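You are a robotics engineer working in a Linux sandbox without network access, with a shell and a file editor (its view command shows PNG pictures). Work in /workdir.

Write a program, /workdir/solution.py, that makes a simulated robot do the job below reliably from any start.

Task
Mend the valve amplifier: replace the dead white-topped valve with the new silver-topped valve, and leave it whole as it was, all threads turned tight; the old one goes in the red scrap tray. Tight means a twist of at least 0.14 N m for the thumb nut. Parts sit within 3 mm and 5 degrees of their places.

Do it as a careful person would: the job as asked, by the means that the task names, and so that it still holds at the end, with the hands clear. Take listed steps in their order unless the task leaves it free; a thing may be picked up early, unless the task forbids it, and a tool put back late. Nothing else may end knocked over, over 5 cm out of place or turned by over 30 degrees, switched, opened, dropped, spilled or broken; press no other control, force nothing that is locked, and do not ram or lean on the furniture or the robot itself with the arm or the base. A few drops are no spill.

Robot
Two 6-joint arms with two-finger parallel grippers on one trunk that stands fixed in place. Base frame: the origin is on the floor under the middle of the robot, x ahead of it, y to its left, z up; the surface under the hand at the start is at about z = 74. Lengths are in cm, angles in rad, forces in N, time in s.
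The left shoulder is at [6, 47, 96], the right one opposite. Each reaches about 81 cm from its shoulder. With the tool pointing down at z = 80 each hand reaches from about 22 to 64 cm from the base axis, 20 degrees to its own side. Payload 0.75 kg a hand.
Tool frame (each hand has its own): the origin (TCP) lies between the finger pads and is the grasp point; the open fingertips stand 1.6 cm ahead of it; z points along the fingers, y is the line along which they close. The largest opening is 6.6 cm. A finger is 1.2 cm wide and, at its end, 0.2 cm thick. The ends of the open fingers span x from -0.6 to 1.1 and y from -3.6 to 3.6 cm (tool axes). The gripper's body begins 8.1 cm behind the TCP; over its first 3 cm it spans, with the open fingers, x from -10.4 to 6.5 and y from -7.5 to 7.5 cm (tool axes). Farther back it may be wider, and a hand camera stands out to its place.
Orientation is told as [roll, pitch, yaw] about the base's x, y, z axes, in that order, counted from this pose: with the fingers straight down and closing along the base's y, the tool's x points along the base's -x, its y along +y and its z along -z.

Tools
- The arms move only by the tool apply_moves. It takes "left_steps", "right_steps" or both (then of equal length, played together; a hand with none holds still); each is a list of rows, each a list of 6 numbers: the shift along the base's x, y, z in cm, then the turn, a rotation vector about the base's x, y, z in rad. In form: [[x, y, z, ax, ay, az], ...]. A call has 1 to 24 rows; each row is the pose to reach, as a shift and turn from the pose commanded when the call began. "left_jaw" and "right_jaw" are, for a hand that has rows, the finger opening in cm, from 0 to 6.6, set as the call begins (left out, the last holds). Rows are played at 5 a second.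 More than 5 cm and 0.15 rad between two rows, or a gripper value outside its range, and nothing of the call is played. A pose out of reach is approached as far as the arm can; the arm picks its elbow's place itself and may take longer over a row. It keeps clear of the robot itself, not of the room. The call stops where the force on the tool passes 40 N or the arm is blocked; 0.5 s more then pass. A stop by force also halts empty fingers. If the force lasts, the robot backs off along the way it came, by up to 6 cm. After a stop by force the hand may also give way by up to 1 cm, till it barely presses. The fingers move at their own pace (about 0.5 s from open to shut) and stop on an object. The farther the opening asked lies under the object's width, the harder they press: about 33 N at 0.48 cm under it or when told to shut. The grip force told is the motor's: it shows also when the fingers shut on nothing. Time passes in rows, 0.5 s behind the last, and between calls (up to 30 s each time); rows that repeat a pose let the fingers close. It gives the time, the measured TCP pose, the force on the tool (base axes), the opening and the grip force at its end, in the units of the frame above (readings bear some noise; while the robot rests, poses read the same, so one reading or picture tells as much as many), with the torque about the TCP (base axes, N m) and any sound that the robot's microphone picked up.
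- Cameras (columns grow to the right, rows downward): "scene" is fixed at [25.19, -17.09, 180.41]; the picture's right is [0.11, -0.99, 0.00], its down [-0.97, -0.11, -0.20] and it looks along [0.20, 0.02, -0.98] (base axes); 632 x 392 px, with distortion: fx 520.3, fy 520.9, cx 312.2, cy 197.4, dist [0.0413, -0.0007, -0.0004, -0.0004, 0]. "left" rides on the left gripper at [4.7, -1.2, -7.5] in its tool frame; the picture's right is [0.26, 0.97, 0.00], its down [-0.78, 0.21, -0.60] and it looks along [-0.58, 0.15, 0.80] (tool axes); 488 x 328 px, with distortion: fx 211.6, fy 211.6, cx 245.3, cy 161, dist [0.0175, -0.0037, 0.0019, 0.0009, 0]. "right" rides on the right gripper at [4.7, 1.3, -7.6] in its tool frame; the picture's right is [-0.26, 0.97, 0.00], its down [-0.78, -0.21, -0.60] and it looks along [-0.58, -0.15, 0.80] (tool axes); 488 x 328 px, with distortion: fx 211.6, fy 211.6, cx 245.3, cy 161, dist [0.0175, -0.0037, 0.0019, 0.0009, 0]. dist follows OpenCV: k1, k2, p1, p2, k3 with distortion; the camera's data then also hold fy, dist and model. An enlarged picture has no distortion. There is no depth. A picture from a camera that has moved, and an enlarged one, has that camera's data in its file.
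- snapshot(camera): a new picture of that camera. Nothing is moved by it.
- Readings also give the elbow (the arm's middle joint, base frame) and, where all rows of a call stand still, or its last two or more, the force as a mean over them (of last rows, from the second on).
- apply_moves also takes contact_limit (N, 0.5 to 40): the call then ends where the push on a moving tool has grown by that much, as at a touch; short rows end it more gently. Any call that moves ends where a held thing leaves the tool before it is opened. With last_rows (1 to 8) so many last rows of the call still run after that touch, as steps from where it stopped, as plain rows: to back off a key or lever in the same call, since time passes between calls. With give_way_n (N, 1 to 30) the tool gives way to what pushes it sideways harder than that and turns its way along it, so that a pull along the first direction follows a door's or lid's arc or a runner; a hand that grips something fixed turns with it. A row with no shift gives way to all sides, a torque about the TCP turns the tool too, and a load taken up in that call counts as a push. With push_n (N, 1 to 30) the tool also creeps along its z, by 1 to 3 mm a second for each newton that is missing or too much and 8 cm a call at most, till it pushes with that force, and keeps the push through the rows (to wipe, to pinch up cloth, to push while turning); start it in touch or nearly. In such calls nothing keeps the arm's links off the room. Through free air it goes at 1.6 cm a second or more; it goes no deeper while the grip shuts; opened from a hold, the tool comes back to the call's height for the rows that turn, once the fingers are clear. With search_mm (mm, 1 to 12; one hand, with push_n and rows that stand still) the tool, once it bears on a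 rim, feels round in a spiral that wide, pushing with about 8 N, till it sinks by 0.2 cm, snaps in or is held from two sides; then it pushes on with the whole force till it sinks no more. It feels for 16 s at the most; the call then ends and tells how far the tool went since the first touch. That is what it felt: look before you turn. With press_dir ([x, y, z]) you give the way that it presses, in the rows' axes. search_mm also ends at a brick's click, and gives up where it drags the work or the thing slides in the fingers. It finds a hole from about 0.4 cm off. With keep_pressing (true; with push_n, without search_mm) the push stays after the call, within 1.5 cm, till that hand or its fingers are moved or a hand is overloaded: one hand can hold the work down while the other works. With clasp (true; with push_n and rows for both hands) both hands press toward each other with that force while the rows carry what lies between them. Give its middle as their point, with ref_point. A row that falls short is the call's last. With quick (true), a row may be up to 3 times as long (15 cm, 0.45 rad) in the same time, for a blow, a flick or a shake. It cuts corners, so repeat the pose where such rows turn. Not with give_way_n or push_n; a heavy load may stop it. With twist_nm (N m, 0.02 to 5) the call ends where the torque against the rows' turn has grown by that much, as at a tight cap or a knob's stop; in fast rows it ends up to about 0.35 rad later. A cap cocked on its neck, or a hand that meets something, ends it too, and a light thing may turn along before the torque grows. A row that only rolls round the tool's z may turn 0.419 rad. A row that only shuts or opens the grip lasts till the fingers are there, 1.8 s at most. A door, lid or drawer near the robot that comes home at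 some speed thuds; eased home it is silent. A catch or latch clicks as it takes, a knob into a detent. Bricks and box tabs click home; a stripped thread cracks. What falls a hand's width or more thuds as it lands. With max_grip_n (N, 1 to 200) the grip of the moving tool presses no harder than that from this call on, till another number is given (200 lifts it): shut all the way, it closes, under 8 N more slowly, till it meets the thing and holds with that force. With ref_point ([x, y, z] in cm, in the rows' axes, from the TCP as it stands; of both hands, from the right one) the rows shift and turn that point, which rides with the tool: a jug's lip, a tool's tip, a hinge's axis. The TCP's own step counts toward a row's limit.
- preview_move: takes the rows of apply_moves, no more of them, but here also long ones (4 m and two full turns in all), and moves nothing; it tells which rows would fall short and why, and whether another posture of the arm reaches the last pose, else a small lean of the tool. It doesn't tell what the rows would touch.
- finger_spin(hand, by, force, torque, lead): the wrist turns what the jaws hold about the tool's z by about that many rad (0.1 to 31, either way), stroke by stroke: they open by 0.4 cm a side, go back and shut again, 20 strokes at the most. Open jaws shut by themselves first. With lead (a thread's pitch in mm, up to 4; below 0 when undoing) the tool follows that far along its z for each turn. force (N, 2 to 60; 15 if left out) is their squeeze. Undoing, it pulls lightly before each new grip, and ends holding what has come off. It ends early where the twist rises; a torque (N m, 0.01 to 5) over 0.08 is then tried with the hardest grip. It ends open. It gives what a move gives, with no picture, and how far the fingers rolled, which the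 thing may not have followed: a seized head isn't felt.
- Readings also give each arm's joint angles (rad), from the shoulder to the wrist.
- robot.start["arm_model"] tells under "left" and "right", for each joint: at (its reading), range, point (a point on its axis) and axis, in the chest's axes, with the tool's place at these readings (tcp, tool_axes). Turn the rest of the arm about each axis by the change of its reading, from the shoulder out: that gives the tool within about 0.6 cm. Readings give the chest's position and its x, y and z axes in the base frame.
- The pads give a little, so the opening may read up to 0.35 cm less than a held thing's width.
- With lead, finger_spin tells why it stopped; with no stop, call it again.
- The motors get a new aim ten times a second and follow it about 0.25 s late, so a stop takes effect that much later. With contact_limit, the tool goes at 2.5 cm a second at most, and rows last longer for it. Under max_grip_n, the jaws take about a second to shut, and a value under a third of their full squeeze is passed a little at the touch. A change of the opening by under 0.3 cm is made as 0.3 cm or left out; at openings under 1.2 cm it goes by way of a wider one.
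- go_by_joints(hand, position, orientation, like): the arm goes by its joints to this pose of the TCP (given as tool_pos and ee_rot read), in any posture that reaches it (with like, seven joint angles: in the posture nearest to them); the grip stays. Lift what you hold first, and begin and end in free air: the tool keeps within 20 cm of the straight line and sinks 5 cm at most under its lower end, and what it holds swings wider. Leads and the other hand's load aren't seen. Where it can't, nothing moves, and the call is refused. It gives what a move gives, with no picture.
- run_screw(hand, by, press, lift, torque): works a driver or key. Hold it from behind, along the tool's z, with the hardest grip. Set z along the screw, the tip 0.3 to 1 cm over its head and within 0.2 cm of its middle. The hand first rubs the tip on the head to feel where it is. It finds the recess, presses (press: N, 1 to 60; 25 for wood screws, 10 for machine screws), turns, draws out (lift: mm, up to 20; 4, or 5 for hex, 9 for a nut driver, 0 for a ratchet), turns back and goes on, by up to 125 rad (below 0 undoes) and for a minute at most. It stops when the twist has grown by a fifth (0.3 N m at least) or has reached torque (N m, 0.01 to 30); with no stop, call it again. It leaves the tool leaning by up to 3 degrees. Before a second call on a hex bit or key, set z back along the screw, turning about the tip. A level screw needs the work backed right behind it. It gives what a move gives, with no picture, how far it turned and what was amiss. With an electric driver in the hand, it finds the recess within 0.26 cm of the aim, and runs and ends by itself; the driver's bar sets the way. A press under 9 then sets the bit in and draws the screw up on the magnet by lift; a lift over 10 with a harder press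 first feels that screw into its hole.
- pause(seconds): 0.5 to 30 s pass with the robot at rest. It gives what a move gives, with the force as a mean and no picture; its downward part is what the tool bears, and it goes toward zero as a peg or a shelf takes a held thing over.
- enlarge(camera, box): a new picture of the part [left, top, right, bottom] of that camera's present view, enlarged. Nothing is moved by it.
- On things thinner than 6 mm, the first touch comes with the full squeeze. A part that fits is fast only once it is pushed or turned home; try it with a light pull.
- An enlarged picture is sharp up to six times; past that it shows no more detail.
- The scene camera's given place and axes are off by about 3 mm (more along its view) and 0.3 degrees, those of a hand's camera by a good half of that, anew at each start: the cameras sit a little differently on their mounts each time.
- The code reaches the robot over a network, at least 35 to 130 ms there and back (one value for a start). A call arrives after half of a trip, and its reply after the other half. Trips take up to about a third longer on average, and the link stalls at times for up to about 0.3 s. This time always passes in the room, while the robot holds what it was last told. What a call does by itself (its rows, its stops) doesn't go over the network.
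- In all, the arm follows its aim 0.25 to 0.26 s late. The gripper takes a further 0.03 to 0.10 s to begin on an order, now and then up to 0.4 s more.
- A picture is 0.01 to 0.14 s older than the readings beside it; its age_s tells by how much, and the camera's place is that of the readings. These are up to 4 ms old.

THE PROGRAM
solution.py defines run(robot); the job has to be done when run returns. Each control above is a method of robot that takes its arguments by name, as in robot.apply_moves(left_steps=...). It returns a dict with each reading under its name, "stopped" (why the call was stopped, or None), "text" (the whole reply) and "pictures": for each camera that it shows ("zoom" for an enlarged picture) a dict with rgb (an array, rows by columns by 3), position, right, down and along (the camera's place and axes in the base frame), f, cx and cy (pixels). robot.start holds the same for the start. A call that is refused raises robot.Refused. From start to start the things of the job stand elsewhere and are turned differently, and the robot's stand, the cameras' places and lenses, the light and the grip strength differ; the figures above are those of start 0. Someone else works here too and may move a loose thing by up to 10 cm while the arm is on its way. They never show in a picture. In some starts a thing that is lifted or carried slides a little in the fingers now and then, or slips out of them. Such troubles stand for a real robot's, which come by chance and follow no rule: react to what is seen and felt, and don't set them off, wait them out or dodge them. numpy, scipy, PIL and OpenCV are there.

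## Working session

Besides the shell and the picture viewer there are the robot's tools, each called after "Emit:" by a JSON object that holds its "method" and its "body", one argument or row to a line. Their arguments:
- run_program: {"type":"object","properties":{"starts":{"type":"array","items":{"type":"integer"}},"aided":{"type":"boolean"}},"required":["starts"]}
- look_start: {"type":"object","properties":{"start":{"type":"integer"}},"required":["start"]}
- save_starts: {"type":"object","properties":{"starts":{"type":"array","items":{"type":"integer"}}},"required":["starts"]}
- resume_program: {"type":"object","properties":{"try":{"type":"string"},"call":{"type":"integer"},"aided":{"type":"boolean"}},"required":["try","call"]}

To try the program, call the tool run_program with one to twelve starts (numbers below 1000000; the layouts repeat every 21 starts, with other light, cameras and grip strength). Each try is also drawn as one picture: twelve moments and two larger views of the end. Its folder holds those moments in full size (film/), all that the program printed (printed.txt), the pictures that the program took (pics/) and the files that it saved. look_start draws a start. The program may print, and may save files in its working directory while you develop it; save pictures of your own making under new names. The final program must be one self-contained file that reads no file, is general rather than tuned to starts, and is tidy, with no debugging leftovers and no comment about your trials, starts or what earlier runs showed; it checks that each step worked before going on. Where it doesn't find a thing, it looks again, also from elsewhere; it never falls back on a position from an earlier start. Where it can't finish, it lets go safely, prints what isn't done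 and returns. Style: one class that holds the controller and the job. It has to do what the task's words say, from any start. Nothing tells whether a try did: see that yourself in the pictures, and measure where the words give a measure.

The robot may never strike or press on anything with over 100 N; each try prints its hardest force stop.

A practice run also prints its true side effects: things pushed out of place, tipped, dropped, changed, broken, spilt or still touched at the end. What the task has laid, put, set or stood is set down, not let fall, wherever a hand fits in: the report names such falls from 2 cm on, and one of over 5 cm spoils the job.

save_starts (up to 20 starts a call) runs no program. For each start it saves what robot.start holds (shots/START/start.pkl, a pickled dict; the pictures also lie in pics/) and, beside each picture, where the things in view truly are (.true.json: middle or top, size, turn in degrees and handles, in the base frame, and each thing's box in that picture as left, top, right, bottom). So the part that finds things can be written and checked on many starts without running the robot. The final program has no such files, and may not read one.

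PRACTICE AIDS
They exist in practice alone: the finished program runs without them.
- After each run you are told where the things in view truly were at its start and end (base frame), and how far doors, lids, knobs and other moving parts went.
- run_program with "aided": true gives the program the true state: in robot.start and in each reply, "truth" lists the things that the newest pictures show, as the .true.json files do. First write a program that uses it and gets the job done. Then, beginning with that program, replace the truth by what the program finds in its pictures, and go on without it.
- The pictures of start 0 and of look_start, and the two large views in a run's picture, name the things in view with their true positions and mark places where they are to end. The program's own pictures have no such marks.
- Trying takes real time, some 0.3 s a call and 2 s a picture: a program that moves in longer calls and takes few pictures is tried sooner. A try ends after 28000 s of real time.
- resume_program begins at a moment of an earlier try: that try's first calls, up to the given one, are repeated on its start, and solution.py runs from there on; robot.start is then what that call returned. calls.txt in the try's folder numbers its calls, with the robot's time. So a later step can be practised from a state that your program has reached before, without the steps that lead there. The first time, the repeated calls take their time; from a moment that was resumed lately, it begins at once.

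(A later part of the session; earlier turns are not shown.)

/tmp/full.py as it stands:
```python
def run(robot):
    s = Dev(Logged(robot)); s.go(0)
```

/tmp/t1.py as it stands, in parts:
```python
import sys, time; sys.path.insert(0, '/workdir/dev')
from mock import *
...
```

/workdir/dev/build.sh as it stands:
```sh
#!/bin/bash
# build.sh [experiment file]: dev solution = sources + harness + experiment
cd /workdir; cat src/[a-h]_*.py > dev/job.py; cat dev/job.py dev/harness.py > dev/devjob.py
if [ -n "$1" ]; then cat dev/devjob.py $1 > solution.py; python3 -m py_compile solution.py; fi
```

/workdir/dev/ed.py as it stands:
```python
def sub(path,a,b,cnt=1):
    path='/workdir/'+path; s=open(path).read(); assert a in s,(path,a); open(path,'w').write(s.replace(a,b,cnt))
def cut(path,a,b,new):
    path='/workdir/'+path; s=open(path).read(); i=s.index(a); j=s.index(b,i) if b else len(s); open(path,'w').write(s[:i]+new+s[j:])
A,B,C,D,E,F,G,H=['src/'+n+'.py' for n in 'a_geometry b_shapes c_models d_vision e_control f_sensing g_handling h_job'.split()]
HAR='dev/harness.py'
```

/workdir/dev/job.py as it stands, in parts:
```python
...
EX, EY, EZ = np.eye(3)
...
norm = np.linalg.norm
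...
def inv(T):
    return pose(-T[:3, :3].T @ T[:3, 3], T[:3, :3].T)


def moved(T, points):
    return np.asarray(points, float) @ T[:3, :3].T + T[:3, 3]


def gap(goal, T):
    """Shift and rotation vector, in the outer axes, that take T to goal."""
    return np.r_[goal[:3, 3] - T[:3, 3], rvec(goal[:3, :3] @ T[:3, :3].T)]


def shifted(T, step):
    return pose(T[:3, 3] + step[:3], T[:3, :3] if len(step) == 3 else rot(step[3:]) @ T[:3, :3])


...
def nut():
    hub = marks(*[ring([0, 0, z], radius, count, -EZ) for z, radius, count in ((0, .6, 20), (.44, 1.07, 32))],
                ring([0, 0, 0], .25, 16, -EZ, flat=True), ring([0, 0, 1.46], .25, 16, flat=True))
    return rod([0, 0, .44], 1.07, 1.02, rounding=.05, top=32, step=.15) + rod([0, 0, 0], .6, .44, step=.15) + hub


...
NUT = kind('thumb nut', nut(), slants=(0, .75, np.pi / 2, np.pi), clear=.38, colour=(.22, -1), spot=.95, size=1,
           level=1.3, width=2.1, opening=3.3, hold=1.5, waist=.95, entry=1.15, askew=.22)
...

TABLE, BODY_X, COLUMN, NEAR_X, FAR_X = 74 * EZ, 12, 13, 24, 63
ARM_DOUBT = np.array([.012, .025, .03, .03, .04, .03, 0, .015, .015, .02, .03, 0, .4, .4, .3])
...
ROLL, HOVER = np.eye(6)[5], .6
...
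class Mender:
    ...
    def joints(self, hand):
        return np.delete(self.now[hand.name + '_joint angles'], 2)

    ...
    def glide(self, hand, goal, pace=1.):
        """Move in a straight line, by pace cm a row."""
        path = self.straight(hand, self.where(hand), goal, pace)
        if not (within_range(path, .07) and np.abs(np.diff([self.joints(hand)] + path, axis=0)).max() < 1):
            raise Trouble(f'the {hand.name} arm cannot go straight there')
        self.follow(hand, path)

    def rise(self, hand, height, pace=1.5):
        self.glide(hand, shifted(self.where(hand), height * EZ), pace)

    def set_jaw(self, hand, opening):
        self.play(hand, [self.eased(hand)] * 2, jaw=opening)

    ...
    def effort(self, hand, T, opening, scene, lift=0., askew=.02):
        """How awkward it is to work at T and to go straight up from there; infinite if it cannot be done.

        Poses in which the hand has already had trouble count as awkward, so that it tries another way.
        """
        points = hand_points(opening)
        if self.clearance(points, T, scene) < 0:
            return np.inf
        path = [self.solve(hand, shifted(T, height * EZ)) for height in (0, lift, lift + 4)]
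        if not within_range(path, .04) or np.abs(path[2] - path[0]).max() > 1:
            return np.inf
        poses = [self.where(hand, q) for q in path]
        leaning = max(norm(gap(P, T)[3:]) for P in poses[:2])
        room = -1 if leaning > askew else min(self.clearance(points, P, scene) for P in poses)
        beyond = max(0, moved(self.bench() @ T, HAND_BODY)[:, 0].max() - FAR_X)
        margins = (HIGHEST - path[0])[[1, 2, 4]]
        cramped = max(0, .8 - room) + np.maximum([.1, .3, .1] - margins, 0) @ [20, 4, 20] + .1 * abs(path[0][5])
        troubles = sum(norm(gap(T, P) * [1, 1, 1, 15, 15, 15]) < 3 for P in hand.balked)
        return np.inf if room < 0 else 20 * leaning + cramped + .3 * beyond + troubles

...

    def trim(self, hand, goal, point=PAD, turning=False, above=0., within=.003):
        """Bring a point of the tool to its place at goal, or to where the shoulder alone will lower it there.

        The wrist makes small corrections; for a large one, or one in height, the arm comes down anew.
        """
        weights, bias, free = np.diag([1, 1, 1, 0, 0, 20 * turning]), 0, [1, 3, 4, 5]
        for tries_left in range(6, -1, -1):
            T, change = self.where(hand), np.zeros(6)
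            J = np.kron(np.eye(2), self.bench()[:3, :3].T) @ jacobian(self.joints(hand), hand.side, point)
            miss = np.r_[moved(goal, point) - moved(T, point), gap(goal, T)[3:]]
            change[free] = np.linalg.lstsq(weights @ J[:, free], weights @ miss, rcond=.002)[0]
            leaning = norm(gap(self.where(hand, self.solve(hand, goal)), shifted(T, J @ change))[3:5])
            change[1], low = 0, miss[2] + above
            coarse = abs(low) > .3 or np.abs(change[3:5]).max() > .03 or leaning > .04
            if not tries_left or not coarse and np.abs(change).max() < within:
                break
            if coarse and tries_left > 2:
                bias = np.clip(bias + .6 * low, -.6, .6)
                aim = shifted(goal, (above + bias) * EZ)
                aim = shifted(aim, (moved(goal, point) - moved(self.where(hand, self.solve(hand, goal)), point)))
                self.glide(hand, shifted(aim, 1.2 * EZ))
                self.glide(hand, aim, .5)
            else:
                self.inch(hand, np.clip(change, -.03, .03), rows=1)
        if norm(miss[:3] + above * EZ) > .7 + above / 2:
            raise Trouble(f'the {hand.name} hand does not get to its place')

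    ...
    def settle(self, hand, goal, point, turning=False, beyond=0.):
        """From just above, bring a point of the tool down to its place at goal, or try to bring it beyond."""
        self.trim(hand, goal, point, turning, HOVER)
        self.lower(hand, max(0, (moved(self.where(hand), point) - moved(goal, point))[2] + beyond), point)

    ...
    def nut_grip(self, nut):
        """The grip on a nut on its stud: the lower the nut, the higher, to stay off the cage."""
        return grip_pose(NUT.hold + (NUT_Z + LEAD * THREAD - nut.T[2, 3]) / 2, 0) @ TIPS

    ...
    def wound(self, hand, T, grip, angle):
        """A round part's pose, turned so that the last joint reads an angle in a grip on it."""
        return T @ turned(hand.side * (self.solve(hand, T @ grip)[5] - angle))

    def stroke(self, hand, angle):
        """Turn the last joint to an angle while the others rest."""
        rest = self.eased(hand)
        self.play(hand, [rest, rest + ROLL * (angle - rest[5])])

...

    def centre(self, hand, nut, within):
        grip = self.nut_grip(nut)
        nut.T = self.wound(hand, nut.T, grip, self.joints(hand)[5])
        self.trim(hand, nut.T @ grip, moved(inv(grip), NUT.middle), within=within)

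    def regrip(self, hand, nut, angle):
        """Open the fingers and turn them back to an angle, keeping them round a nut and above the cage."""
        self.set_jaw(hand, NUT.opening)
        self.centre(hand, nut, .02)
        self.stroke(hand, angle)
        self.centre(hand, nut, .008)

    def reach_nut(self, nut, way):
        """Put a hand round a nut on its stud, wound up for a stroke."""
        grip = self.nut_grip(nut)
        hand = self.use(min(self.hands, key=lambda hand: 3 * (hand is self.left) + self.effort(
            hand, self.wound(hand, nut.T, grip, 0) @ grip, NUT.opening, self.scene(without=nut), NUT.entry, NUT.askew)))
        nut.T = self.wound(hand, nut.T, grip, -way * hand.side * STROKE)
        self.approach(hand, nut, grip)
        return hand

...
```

```bash
cd /workdir; ls runs | tail -14; grep -v '^  v\|^  trim\|^  settled' runs/044_start123*/log.txt | cut -c1-260 | head -60; sed -n 1,203p src/c_models.py
```

```text
043_start115
043_start116
044_start117
044_start118
044_start119
044_start120
044_start121
044_start122
044_start123
044_start124
044_start125
044_start126
044_start131
044_start137
[0s c0] ==== 0 find the things
  mount left 0.95 [ 0.22 -0.01 -0.05]
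  mount right 0.83 [-0.14  0.05 -0.03]
[25s c21] CHECKPOINT 1
[25s c21] ==== 1 stand the new valve up
[25s c21] plan new valve 0.82 0.3s right [ 1.13  0.46  2.18 -1.04  0.49 -1.11] -> [ -0.25 -22.16   2.26] [-0.09  0.91  1.41  0.75  1.61 -2.55]
     STOPPED: None ['time: 37.7', "right hand out of reach, approached as far as the arm can: row 2 (row 2: the arm would meet the robot's body; short by 0.8 cm and 0.0 rad)", "right joints allow a turn about the tool's z of: [4.363, 0.0]"]
     STOPPED: None ['time: 38.5', "right hand out of reach, approached as far as the arm can: row 1 (row 1: the arm would meet the robot's body; short by 0.8 cm and 0.017 rad)", "right joints allow a turn about the tool's z of: [4.363, 0.0]"]
[38s c27] RECOVER <run_path>.Trouble: the right arm was stopped (out of reach)
[42s c30] plan new valve 0.82 0.2s right [ 1.14  0.46  2.17 -1.03  0.49 -1.12] -> [ -0.25 -22.16   2.26] [-0.09  0.9   1.44  0.74  1.59 -2.57]
     STOPPED: None ['time: 45.0', "right hand out of reach, approached as far as the arm can: row 2 (row 2: the arm would meet the robot's body; short by 0.5 cm and 0.0 rad)", "right joints allow a turn about the tool's z of: [4.363, 0.0]"]
     STOPPED: None ['time: 45.8', "right hand out of reach, approached as far as the arm can: row 1 (row 1: the arm would meet the robot's body; short by 0.7 cm and 0.017 rad)", "right joints allow a turn about the tool's z of: [4.363, 0.0]"]
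[46s c35] RECOVER <run_path>.Trouble: the right arm was stopped (out of reach)
[49s c38] plan new valve 0.82 0.1s right [ 1.15  0.46  2.17 -1.02  0.49 -1.12] -> [ -0.25 -22.16   2.26] [-0.08  0.9   1.44  0.74  1.58 -2.57]
     STOPPED: None ['time: 52.6', "right hand out of reach, approached as far as the arm can: row 1 (row 1: the arm would meet the robot's body; short by 0.8 cm and 0.0 rad)", "right joints allow a turn about the tool's z of: [4.363, -1.745]"]
     STOPPED: None ['time: 53.4', "right hand out of reach, approached as far as the arm can: row 1 (row 1: the arm would meet the robot's body; short by 0.6 cm and 0.017 rad)", "right joints allow a turn about the tool's z of: [4.363, 0.0]"]
[53s c43] RECOVER <run_path>.Trouble: the right arm was stopped (out of reach)
[56s c46] plan new valve 0.82 0.3s right [ 1.15  0.46  2.17 -1.03  0.49 -1.13] -> [ -0.25 -22.16   2.26] [-0.08  0.9   1.44  0.74  1.58 -2.57]
     STOPPED: None ['time: 59.7', "right hand out of reach, approached as far as the arm can: row 1 (row 1: the arm would meet the robot's body; short by 0.7 cm and 0.0 rad)", "right joints allow a turn about the tool's z of: [4.363, 0.0]"]
     STOPPED: None ['time: 60.5', "right hand out of reach, approached as far as the arm can: row 1 (row 1: the arm would meet the robot's body; short by 0.7 cm and 0.0 rad)", "right joints allow a turn about the tool's z of: [4.363, 0.0]"]
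[60s c51] RECOVER <run_path>.Trouble: the right arm was stopped (out of reach)
[64s c54] plan new valve 0.82 0.3s right [ 1.15  0.46  2.17 -1.02  0.49 -1.12] -> [ -0.25 -22.16   2.26] [-0.08  0.9   1.45  0.74  1.58 -2.57]
     STOPPED: None ['time: 67.5', "right hand out of reach, approached as far as the arm can: row 2 (row 2: the arm would meet the robot's body; short by 0.5 cm and 0.0 rad)", "right joints allow a turn about the tool's z of: [4.363, 0.0]"]
     STOPPED: None ['time: 68.3', "right hand out of reach, approached as far as the arm can: row 1 (row 1: the arm would meet the robot's body; short by 0.8 cm and 0.017 rad)", "right joints allow a turn about the tool's z of: [4.363, 0.0]"]
[68s c59] RECOVER <run_path>.Trouble: the right arm was stopped (out of reach)
[71s c62] plan new valve 0.82 0.5s right [ 1.15  0.46  2.17 -1.03  0.49 -1.13] -> [ -0.25 -22.16   2.26] [-0.09  0.88  1.49  0.75  1.56 -2.58]
     STOPPED: None ['time: 74.6', "right hand out of reach, approached as far as the arm can: row 1 (row 1: the arm would meet the robot's body; short by 0.9 cm and 0.0 rad)", "right joints allow a turn about the tool's z of: [4.363, -1.745]"]
     STOPPED: None ['time: 75.4', "right hand out of reach, approached as far as the arm can: row 1 (row 1: the arm would meet the robot's body; short by 0.7 cm and 0.017 rad)", "right joints allow a turn about the tool's z of: [4.363, -1.745]"]
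[75s c67] RECOVER <run_path>.Trouble: the right arm was stopped (out of reach)
[78s c70] plan new valve 0.82 0.2s right [ 1.15  0.46  2.17 -1.02  0.49 -1.12] -> [ -0.25 -22.16   2.26] [-0.09  0.88  1.48  0.75  1.57 -2.58]
     STOPPED: None ['time: 82.2', "right hand out of reach, approached as far as the arm can: row 1 (row 1: the arm would meet the robot's body; short by 1.0 cm and 0.0 rad)", "right joints allow a turn about the tool's z of: [4.363, -1.745]"]
     STOPPED: None ['time: 83.0', "right hand out of reach, approached as far as the arm can: row 1 (row 1: the arm would meet the robot's body; short by 0.6 cm and 0.0 rad)", "right joints allow a turn about the tool's z of: [4.363, 0.0]"]
[83s c75] RECOVER <run_path>.Trouble: the right arm was stopped (out of reach)
[86s c78] GAVE UP
[92s c80] END
# ------------------------------------------------------------------------------------------------ models
# The bench frame lies on the table under the middle of the cage, with y along the cage and the knobs
# toward -x. A part's own frame lies in the middle of the face that it is seated on.

NUT_Y, CAP_Y, VALVE_Y = 7.8, 5.6, 2.4
DECK_Z, SOCKET_Z, RETAINER_Z, CAP_Z, NUT_Z, BLOCK_Z = 3.8, 4.2, 11.02, 11.32, 13.5, 2.26
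PINS = circle(8, span=(-np.pi / 8, 15 * np.pi / 8)) * .87


def chassis():
    pieces = (box([-4.02, -13, 0], [9.52, 13, DECK_Z], .32)
              + marks(line([-4.03, -12.5, 3.685], [-4.03, 12.5, 3.685], -EX, -EX))
              + box([5.24, 3.4, DECK_Z], [7.76, 11, 9.49]) + solid([4.2, 4.3, DECK_Z], [9.1, 10.2, 9])
              + box([5.24, -11.19, DECK_Z], [7.76, -5.22, 8.3]) + solid([4.2, -10.8, DECK_Z], [9.1, -5.9, 7.8])
              + rod([6.81, -.79, DECK_Z], 1.26, 4.76, rounding=.05, top=24))
    for y in (1.8, 6.2):
        pieces += rod([-4.02, y, 2.54], .84, 1.13, -EX, .08, False, top=20)
    for side in (1, -1):
        pieces += marks(line([-4.03, side * 12.82, .7], [-4.03, side * 12.82, 3.1], -EX, -EX))
        for y, radius, shoulder, pin, tip in ((CAP_Y, .45, RETAINER_Z, .23, 12.5), (NUT_Y, .4, 13.3, .25, 14.65)):
            pieces += rod([0, side * y, DECK_Z], radius, shoulder - DECK_Z, top=14, step=.5)
            pieces += rod([0, side * y, shoulder], pin, tip - shoulder - .15, step=.2)
            pieces += marks(ring([0, side * y, tip], .14, 10, flat=True))
        socket = np.array([0, side * VALVE_Y, SOCKET_Z])
        pieces += rod(socket - .4 * EZ, 1.67, .4, rounding=.05, top=32, step=0)
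        pieces += marks(ring(socket, .4, 16, flat=True), *[ring(socket + pin, .15, 6, flat=True) for pin in PINS])
    return pieces


def retainer():
    (edges, planes), = box([-1.8, -6.6, 0], [1.8, 6.6, .3], corner=1, bottom=True, upright=False, step=.2)
    corners = [ring([x, y, z], 1, 6, face, crease=False, span=(k * np.pi / 2, (k + 1) * np.pi / 2))
               for k, (x, y) in enumerate([(.8, 5.6), (-.8, 5.6), (-.8, -5.6), (.8, -5.6)])
               for z, face in ((.3, EZ), (0, -EZ))]
    holes = [ring([0, side * y, .3], radius, count, flat=True)
             for y, radius, count in ((VALVE_Y, 1.03, 24), (CAP_Y, .3, 12)) for side in (1, -1)]
    return [(np.vstack([edges] + corners + holes), planes)]


def valve():
    return (rod([0, 0, 0], 1.48, 2, rounding=.03, top=32, bottom=32, step=.2) + rod([0, 0, 2], 1.41, 3.7, step=.3)
            + ball([0, 0, 5.77], 1.41, 48) + rod([0, 0, 5.7], .8, 1.1, step=0)
            + rod([0, 0, 0], .39, 1.4, -EZ, .15, False, top=12))


def tray():
    rim = marks(line([4.5, -5.7, 2.8], [4.5, 5.7, 2.8], EZ, EZ), line([-3.7, 6.5, 2.8], [3.7, 6.5, 2.8], EZ, EZ))
    half = rim + solid([4.2, -6.4, 0], [4.4, 6.4, 2.7]) + solid([-4.4, 6.2, 0], [4.4, 6.4, 2.7])
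    return half + placed(half, turned(np.pi)) + solid([-4.2, -6.2, 0], [4.2, 6.2, .38])


def nut():
    hub = marks(*[ring([0, 0, z], radius, count, -EZ) for z, radius, count in ((0, .6, 20), (.44, 1.07, 32))],
                ring([0, 0, 0], .25, 16, -EZ, flat=True), ring([0, 0, 1.46], .25, 16, flat=True))
    return rod([0, 0, .44], 1.07, 1.02, rounding=.05, top=32, step=.15) + rod([0, 0, 0], .6, .44, step=.15) + hub


def cap():
    return (rod([0, 0, 0], .75, 1.53, crease=False, top=24, bottom=24, step=.12)
            + marks(ring([0, 0, 1.68], .6, 20), ring([0, 0, 0], .28, 16, -EZ, flat=True)))


def resting(sort, slant):
    """A thing's pose on the table when its z axis slants so far toward x, with its spot over the origin."""
    T = pose(R=rot(slant * EY)) @ pose(-sort.spot * EZ)
    return shifted(T, -moved(T, sort.shape.edges[:, :3])[:, 2].min() * EZ)


def kind(name, pieces, **traits):
    """A sort of thing. Its traits:
    clear: the share of its outline that shows even in a poor picture; folds: its symmetry about z, 0 if round;
    slants: the angles of its z axis in which it can rest, the usual one first;
    colour: its chroma, or None if it is just dark; spot, size: where on its axis, and how widely, that shows;
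    level: how high over the table that is when it rests;
    width, opening: how wide it is in the fingers, and how far they open for it;
    hold, waist: how high the fingers take it from above and from the side;
    entry, started, guided: how high over its seat it meets its guide, is surely on it, and is clear of it;
    mouth: its point that meets the guide; askew: how far the tool may lean from its grip.
    """
    body, entry = shape(pieces), traits.get('entry', 0)
    points = np.c_[body.edges[::3, :3], np.abs(body.edges[::3, 12])]
    middle = (points[:, :3].min(0) + points[:, :3].max(0)) / 2
    sort = Record(**{'clear': .48, 'folds': 0, 'slants': (0,), 'spot': 0, 'started': entry - .28, 'guided': entry,
                     'mouth': np.zeros(3), 'askew': .02, **traits}, name=name, shape=body, points=points,
                  middle=middle, span=(norm(points[:, :3] - middle, axis=1) + points[:, 3]).max())
    sort.rests = [resting(sort, slant) if slant else pose() for slant in sort.slants]
    return sort


CHASSIS = chassis()
NUT = kind('thumb nut', nut(), slants=(0, .75, np.pi / 2, np.pi), clear=.38, colour=(.22, -1), spot=.95, size=1,
           level=1.3, width=2.1, opening=3.3, hold=1.5, waist=.95, entry=1.15, askew=.22)
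CAP = kind('cap', cap(), slants=(0, np.pi / 2, np.pi), clear=.38, colour=(-.5, .55), spot=.8, size=.75, level=1.2,
           width=1.3, opening=2.8, hold=1.5, waist=.8, entry=1.18)
CAGE = kind('cage', box([-2.8, -9, 0], [2.8, 9, 9.7], corner=.37, bottom=True)
            + marks(*[ring([0, y, 9.7], .31, 12, flat=True) for y in (NUT_Y, -NUT_Y)]), clear=.55, folds=2,
            colour=None, size=3, level=8, width=5.55, opening=6.6, hold=7.4, entry=1.35, guided=10.85, mouth=9.5 * EZ)
RETAINER = kind('retainer', retainer(), folds=2, colour=(.8, -.15), size=2, level=.3, width=3.5, opening=4.8, hold=1,
                entry=1.48)
VALVE = kind('valve', valve(), slants=(np.pi / 2,), clear=.35, colour=(.25, -.04), spot=1, size=1.3, level=1.7,
             width=2.8, opening=4.3, hold=4.5, waist=3.3, entry=1.4, started=.92, mouth=-1.4 * EZ)
BLOCK = kind('wooden block', box([-2.38, -2.38, .63], [2.38, 2.38, BLOCK_Z], corner=.22, crease=True)
             + box([-2.39, -3.79, 0], [2.39, 3.79, .63], .05, bottom=True, upright=False)
             + marks(ring([0, 0, BLOCK_Z], 1.1, 32, flat=True)), folds=2, colour=(.38, -.5), size=2.4, level=2)
TRAY = kind('scrap tray', tray(), folds=2, colour=(1.1, 0), size=4, level=2)
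AMPLIFIER = kind('amplifier', CHASSIS + placed(CAGE.shape.pieces, pose(DECK_Z * EZ)), folds=1, colour=None, size=3,
                 level=12)

# -------------------------------------------------------------------------------------------------- arms
# Poses of an arm are counted from its shoulder; side is 1 for the right arm and -1 for the left one.

SHOULDER, UPPER_ARM, FOREARM, WRIST = np.array([6., -47, 0]), np.array([5.955, 0, 30]), 30., 19.98
LOWEST = np.array([-2.9, -1.7, .6, -2.95, .3, -2.95])
HIGHEST = np.array([2.9, 1.15, 2.6, 2.95, 2.12, 2.95])
PAD, TIPS = .6 * EZ, pose(-.12 * EX)
HAND_BOXES = (([-3, -7.5, -11.3], [3, 7.5, -8.1]), ([-3, -3, -23], [3, 3, -12]),
              ([-11.3, -2.4, -15.5], [-5.5, 2.4, -10]), ([4.3, -2.6, -9.6], [6.5, 2.6, -7.4]))
HAND_BODY = np.vstack([skin(*corners) for corners in HAND_BOXES])


def forward(q, side):
    """The tool's pose, and a point and the direction of each joint's axis."""
    T, points, axes = pose(), [], []
    links = (0 * EZ, 0 * EZ, UPPER_ARM, FOREARM * EZ, 0 * EZ, 0 * EZ)
    for link, axis, angle in zip(links, (side * EZ, EY, EY, side * EZ, EY, side * EZ), q):
        T = T @ pose(link, rot(axis * angle))
        points.append(T[:3, 3])
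        axes.append(T[:3, :3] @ axis)
    return T @ pose(WRIST * EZ), np.array(points), np.array(axes)


def jacobian(q, side, point):
    """How a point of the tool shifts and turns with each joint."""
    T, points, axes = forward(q, side)
    return np.c_[np.cross(axes, moved(T, point) - points), axes].T


def inverse(T, side, straightest):
    """Joint angles for a pose. Where the elbow would be too straight, the tool leans about its pads."""
    pad, R, hand, upper = moved(T, PAD), T[:3, :3], WRIST + PAD[2], norm(UPPER_ARM)
    kink = np.arctan2(UPPER_ARM[0], UPPER_ARM[2])
    reach = upper ** 2 + FOREARM ** 2 + 2 * upper * FOREARM * np.cos(straightest - kink)
    allowed = np.arccos(np.clip((pad @ pad + hand ** 2 - reach) / (2 * hand * norm(pad)), -1, 1))
    R = rot(unit(np.cross(R[:, 2], pad)) * max(0, np.arccos(R[:, 2] @ unit(pad)) - allowed)) @ R
    wrist = pad - hand * R[:, 2]
    heading = np.arctan2(wrist[1], wrist[0])
    elbow = kink + np.arccos(np.clip((wrist @ wrist - upper ** 2 - FOREARM ** 2) / (2 * upper * FOREARM), -1, 1))
    arm = UPPER_ARM + FOREARM * rot(elbow * EY)[:, 2]
    pitch = np.arctan2(norm(wrist[:2]), wrist[2]) - np.arctan2(arm[0], arm[2])
    M = (rot(heading * EZ) @ rot((pitch + elbow) * EY)).T @ R
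    return np.array([side * heading, pitch, elbow, side * np.arctan2(M[1, 2], M[0, 2]),
                     np.arccos(np.clip(M[2, 2], -1, 1)), side * np.arctan2(M[2, 1], -M[2, 0])])


def within_range(q, slack=0.):
    return bool(np.all((np.array(q) > LOWEST - slack) & (np.array(q) < HIGHEST + slack)))


def burden(q, side):
    """How hard the hand's weight turns each joint, about 1 at most."""
    return -jacobian(q, side, -8 * EZ)[2] / [1, 50, 30, 12, 12, np.inf]


def lag(q, side, way):
    """How far past q a joint has to be aimed, for weight and friction, if it arrives going a given way."""
    load = burden(q, side)
    friction = np.array([.0025, .004, .003, .0025, .004, .003]) + np.abs(load) * [0, .0125, .003, .001, .001, 0]
    return way * friction - load * [0, .02, .009, .002, .002, 0]


def finger_edges(width):
    ends = (([-.05, -.007, 1.672], [.7, -.007, 1.66]), ([-.207, .007, 1.527], [-1.462, .355, -2]),
            ([.829, .329, 1.55], [1.316, 1.308, -.8]))
    return shape(marks(*[line(*(np.array(pair) + width / 2 * EY) * [1, side, 1], EX - EZ, EX - EZ, step=.1)
                         for pair in ends for side in (1, -1)]))


def finger_solids(width):
    tip = [*product((-.24, .93), (-.08, .35), [1.76]), *product((-2.8, 2.4), (.42, 3.4), [-5.5])]
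    root = [(x, y, z) for x, z in ((2.1, -3.3), (2.95, -4.3), (3.2, -6.8), (-2.8, -6.8), (-2.8, -5.5))
            for y in (.17, 3.4)]
    return [hull((np.array(corners) + width / 2 * EY) * [1, side, 1])[0] for corners in (tip, root) for side in (1, -1)]


@lru_cache(maxsize=16)
def hand_points(width):
    """Points on the hand, each with the room that it needs."""
    tip = np.array(list(product((-.16, .35, .85), (0, .27), [1.68], [0])))
    root = np.array(list(product((-2.7, 0, 2.9), (.4, 3.3), [-5.5], [.7])))
    finger = np.linspace(tip, root, 10).reshape(-1, 4) + [0, width / 2, 0, 0]
    return np.vstack([finger, finger * [1, -1, 1, 1], np.c_[HAND_BODY, np.full(len(HAND_BODY), 1.2)]])


def lacking(T, width):
    """How far the tool has to be raised from T for its fingers to be above the table."""
    return max(0, -moved(T, hand_points(width)[:, :3])[:, 2].min())


def grip_pose(height, yaw, lean=0.):
    """The tool with its pads on the z axis, leaning about the line that they close along."""
    return pose(height * EZ, rot(yaw * EZ) @ DOWN @ rot(lean * EY)) @ pose(-PAD)
```

```bash
cd /workdir; cp -r src /tmp/src_044; cat > /tmp/e6.py <<'EOF'
import sys; sys.path.insert(0,'/workdir/dev')
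from ed import *
sub(E,"74 * EZ, 12, 13, 24, 63","74 * EZ, 14, 13, 24, 63")
sub(E,"troubles = sum(norm(gap(T, P) * [1, 1, 1, 15, 15, 15]) < 3 for P in hand.balked)","troubles = sum(norm(gap(T, P) * [1, 1, .2, 12, 12, 12]) < 3 for P in hand.balked)")
sub(E,".3 * beyond + troubles",".3 * beyond + 1.5 * troubles")
cut(H,"    def centre(self","    def reach_nut",'''    def regrip(self, hand, nut, angle):
        """Open the fingers, turn them back to an angle well above the cage, and set them round a nut again."""
        grip = self.nut_grip(nut)
        self.set_jaw(hand, NUT.opening)
        self.rise(hand, .9, .5)
        self.stroke(hand, angle)
        nut.T = self.wound(hand, nut.T, grip, self.joints(hand)[5])
        self.glide(hand, shifted(nut.T @ grip, HOVER * EZ), .4)
        self.settle(hand, nut.T @ grip, moved(inv(grip), NUT.middle))

''')
sub(G,", above=0., within=.003):",", above=0.):")
sub(G,"np.abs(change).max() < within:","np.abs(change).max() < .003:")
EOF
python3 /tmp/e6.py; dev/build.sh /tmp/full.py; python3 /tmp/t1.py
```

```text
0 48.1s plan inf 0.0s; plan inf 1.8s; shove right from [ 51.93 -30.29  81.28]; plan inf 0.1s; plan 0.22 0.2s; relaid by right at [ 34.94 -41.29] z [ 0.71 -0.71  0.  ]; plan 0.29 0.8s; OK
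1 1.1s plan 0.94 1.1s; OK
2 1.6s plan 0.29 1.6s; OK
3 1.8s plan 1.08 1.8s; OK
4 23.7s plan inf 0.1s; plan 0.53 1.5s; relaid by right at [ 35.65 -33.  ] z [0. 1. 0.]; plan 0.29 1.1s; OK
5 24.2s plan inf 0.0s; plan 1.34 1.9s; relaid by right at [ 35.65 -33.  ] z [0. 1. 0.]; plan 0.29 1.6s; OK
6 1.9s plan 1.04 1.9s; OK
7 1.1s plan 0.99 1.1s; OK
8 22.1s plan inf 0.1s; plan 0.81 1.3s; relaid by right at [ 35.65 -36.  ] z [-0. -1.  0.]; plan 0.30 1.2s; OK
9 1.5s plan 1.05 1.5s; OK
10 25.2s plan 4.70 1.9s; plan 0.54 1.2s; relaid by right at [ 35.65 -33.  ] z [0. 1. 0.]; plan 0.29 1.3s; OK
11 22.5s plan inf 0.1s; plan 0.91 1.3s; relaid by right at [ 34.94 -41.29] z [ 0.71 -0.71  0.  ]; plan 0.29 1.1s; OK
12 18.1s plan inf 0.0s; plan 0.36 0.6s; relaid by right at [ 36.36 -32.71] z [-0.71  0.71  0.  ]; plan 0.30 0.7s; OK
13 1.5s plan 1.33 1.5s; OK
14 1.3s plan 1.31 1.3s; OK
15 1.0s plan 0.40 1.0s; OK
16 1.4s plan 0.29 1.4s; OK
17 2.0s plan 0.90 2.0s; OK
18 3.6s plan inf 0.0s; plan 0.39 0.0s; relaid by right at [ 34.94 -41.29] z [ 0.71 -0.71  0.  ]; plan 0.29 0.1s; OK
19 1.1s plan 0.29 1.1s; OK
```

```bash
cd /workdir; sed -n '/==== 2/,/==== 3/p' runs/044_start117/log.txt | grep -v '^  v' | cut -c1-170 | head -70
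```

```text
[128s c99] ==== 2 undo the right nut
  trim [ 0.02 -0.    0.66] -> [0.03 0.01 0.45] [ 0.1 -0.1 -0.1] 1 calls
  settled [-0.05 -0.01  0.04] [-2.4 -0.8  3.4]
[152s c110] stroke -2.87 2.08 -0.02 [2.  2.4 0.2] tips 0.70 -> 0.87
  trim [-0.01 -0.02  0.11] -> [-0.01 -0.02  0.11] [ 0.2  0.2 -0. ] 0 calls
[157s c112] stroke 2.87 3.27 0.01 [2.  2.2 0.4] tips 0.81 -> 0.87
  trim [-0.   -0.08  0.17] -> [-0.   -0.08  0.17] [ 0.   0.1 -0.2] 0 calls
[162s c114] stroke -2.87 2.05 -0.06 [-3.6 -3.8  0.6] tips 0.91 -> 0.97
  trim [-0.15 -0.03  0.3 ] -> [-0.15 -0.03  0.3 ] [ 0.2  0.5 -0.1] 0 calls
[168s c116] stroke 2.87 3.33 0.0 [-0.2  0.6 -1.2] tips 1.03 -> 0.91
  trim [-0.04  0.04  0.18] -> [-0.04  0.04  0.18] [ 0.3  0.1 -0.2] 0 calls
[173s c118] stroke -2.88 2.11 -0.05 [-0.3 -0.3  0.7] tips 0.97 -> 1.03
  trim [-0.16 -0.09  0.29] -> [-0.16 -0.09  0.29] [ 0.   0.5 -0.1] 0 calls
[179s c120] stroke 2.87 3.3 0.01 [4.3 3.8 0.9] tips 1.06 -> 0.91
  trim [-0.04 -0.03  0.14] -> [-0.04 -0.03  0.14] [ 0.2  0.2 -0.2] 0 calls
[184s c122] stroke -2.87 2.08 -0.07 [5.2 4.7 2.9] tips 0.91 -> 1.03
  trim [-0.13 -0.07  0.22] -> [-0.13 -0.07  0.22] [ 0.1  0.4 -0.1] 0 calls
[189s c124] stroke 2.88 3.27 -0.03 [-5.3 -4.9 -2.3] tips 1.03 -> 1.03
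  trim [-0.08 -0.05  0.22] -> [-0.08 -0.05  0.22] [ 0.   0.2 -0.1] 0 calls
[194s c126] stroke -2.87 2.08 -0.04 [5.3 4.1 2.9] tips 1.03 -> 1.03
  trim [-0.09 -0.09  0.24] -> [-0.09 -0.09  0.24] [ 0.1  0.3 -0. ] 0 calls
[200s c128] stroke 2.87 3.27 -0.01 [-6.1 -4.6 -1.9] tips 1.08 -> 0.91
  trim [-0.12 -0.08  0.06] -> [-0.12 -0.08  0.06] [ 0.   0.2 -0.1] 0 calls
[205s c130] stroke -2.87 2.08 -0.04 [5.8 4.7 6.7] tips 0.91 -> 1.03
  trim [-0.15 -0.09  0.18] -> [-0.15 -0.09  0.18] [ 0.   0.5 -0.1] 0 calls
[210s c132] stroke 2.88 3.3 -0.02 [-7.3 -5.7 -2.4] tips 1.06 -> 0.86
  trim [-0.18 -0.08 -0.03] -> [ 0.03 -0.04 -0.02] [ 0.1 -0.1 -0.3] 1 calls
[216s c135] stroke -2.87 2.08 -0.03 [ 4.3  4.3 -0.3] tips 0.91 -> 0.91
  trim [-0.02 -0.03  0.01] -> [-0.02 -0.03  0.01] [ 0.1 -0.1  0.1] 0 calls
[221s c137] stroke 2.87 3.27 -0.05 [-5.4 -3.8 -1.8] tips 0.91 -> 0.93
  trim [-0.05 -0.03  0.02] -> [-0.05 -0.03  0.02] [ 0.  -0.2  0. ] 0 calls
[226s c139] stroke -2.88 2.08 0.0 [-1.9 -1.1 -0.7] tips 0.93 -> 0.93
[227s c140] grasp right nut 2.08 [-2.7 -2.1 -0.2]
[230s c143] height right nut seen 2.57 joints [-0.11 -0.13  2.39] force [-0.1  0.5 -6.6]
[230s c143] plan right nut 0.07 0.0s right  -> [-11. -21.   0.] [ 0.62  0.45  2.07  0.02  0.64 -0.19]
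[244s c151] release right nut off [-0.01 -0.    0.12] force [-7.2 -5.  10.9]
[246s c155] CHECKPOINT 3
[246s c155] ==== 3 undo the left nut
```

```bash
cd /workdir; grep -v '^  v' runs/044_start117/log.txt | grep -B14 -A6 'STOPPED' | cut -c1-200 | head -60; grep -h 'stroke' runs/04[34]*/log.txt | awk '{print $(NF-2), $NF}' | python3 -c "
import sys, numpy as np
a=np.loadtxt(sys.stdin); print(len(a), np.percentile(a.min(1),[0,.1,1,5,50,95,100]))"
```

```text
[1069s c762] stroke -2.88 2.11 0.04 [-2.3  3.   0.2] tips 1.11 -> 1.07
  trim [0.1  0.04 0.28] -> [0.1  0.04 0.28] [-2.7 -2.2  0. ] 0 calls
[1074s c764] stroke 2.87 3.3 -0.02 [-3.1  5.5 -1. ] tips 1.07 -> 0.80
  trim [0.07 0.08 0.02] -> [0.07 0.08 0.02] [-2.3 -2.1  0.1] 0 calls
[1079s c766] stroke -2.87 2.08 0.08 [-14.2  15.9  -1.9] tips 0.86 -> 0.80
  trim [0.16 0.05 0.12] -> [0.16 0.05 0.12] [-2.5 -2.2  0. ] 0 calls
[1084s c768] stroke 2.88 3.27 -0.04 [1.4 0.1 2.2] tips 0.87 -> 1.29
  trim [ 0.12 -0.    0.54] -> [-0.   -0.01 -0.08] [-2.1 -1.9 -0.1] 5 calls
[1094s c775] stroke -2.87 2.08 0.01 [-1.2  2.2 -2.7] tips 0.53 -> 0.52
  trim [ 0.09 -0.03  0.11] -> [ 0.09 -0.03  0.11] [-2.3 -2.1 -0.1] 0 calls
[1100s c777] stroke 2.87 3.27 0.02 [-7.   8.4 -5.6] tips 0.82 -> 0.40
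  trim [-0.04  0.   -0.31] -> [ 0.12 -0.01  0.07] [-2.1 -1.8 -0. ] 2 calls
[1107s c781] stroke -2.88 2.08 -0.01 [ 1.9 -3.1  1.3] tips 0.78 -> 0.70
  trim [ 0.17 -0.04  0.35] -> [-0.01 -0.07 -0.3 ] [-2.3 -1.7  0. ] 4 calls
     STOPPED: stopped in row 16 (left hand): the force on the tool passed its limit at 40 N (the readings are from after the stop); the commanded pose is now the measured one ['time: 1116.5', "left jo
[1116s c787] RECOVER <run_path>.Trouble: the left arm was stopped (stopped in row 16 (left hand): the force on the tool passed its limit at 40 N (the readings are from after the stop); the commanded p
  trim [ 0.15 -0.28  0.74] -> [ 0.   -0.08  0.54] [-2.8 -1.8 -0.2] 5 calls
  settled [-0.19  0.11  0.05] [-2.9  3.7  0.3]
[1151s c825] tighten True [0.02 0.06 0.06 0.05 0.07 0.08 0.06 0.07 0.06 0.06 0.05 0.03 0.02 0.03 0.13 0.16 0.13 0.2  0.15 0.2  0.27] 2.08 33.7
[1153s c827] CHECKPOINT 17
[1153s c827] ==== 17 put the dead valve in the trayValueError: could not convert string to float: '[-1.1'

The above exception was the direct cause of the following exception:

Traceback (most recent call last):
  File "<string>", line 3, in <module>
    a=np.loadtxt(sys.stdin); print(len(a), np.percentile(a.min(1),[0,.1,1,5,50,95,100]))
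ValueError: could not convert string '[-1.1' to float64 at row 0, column 1.
```

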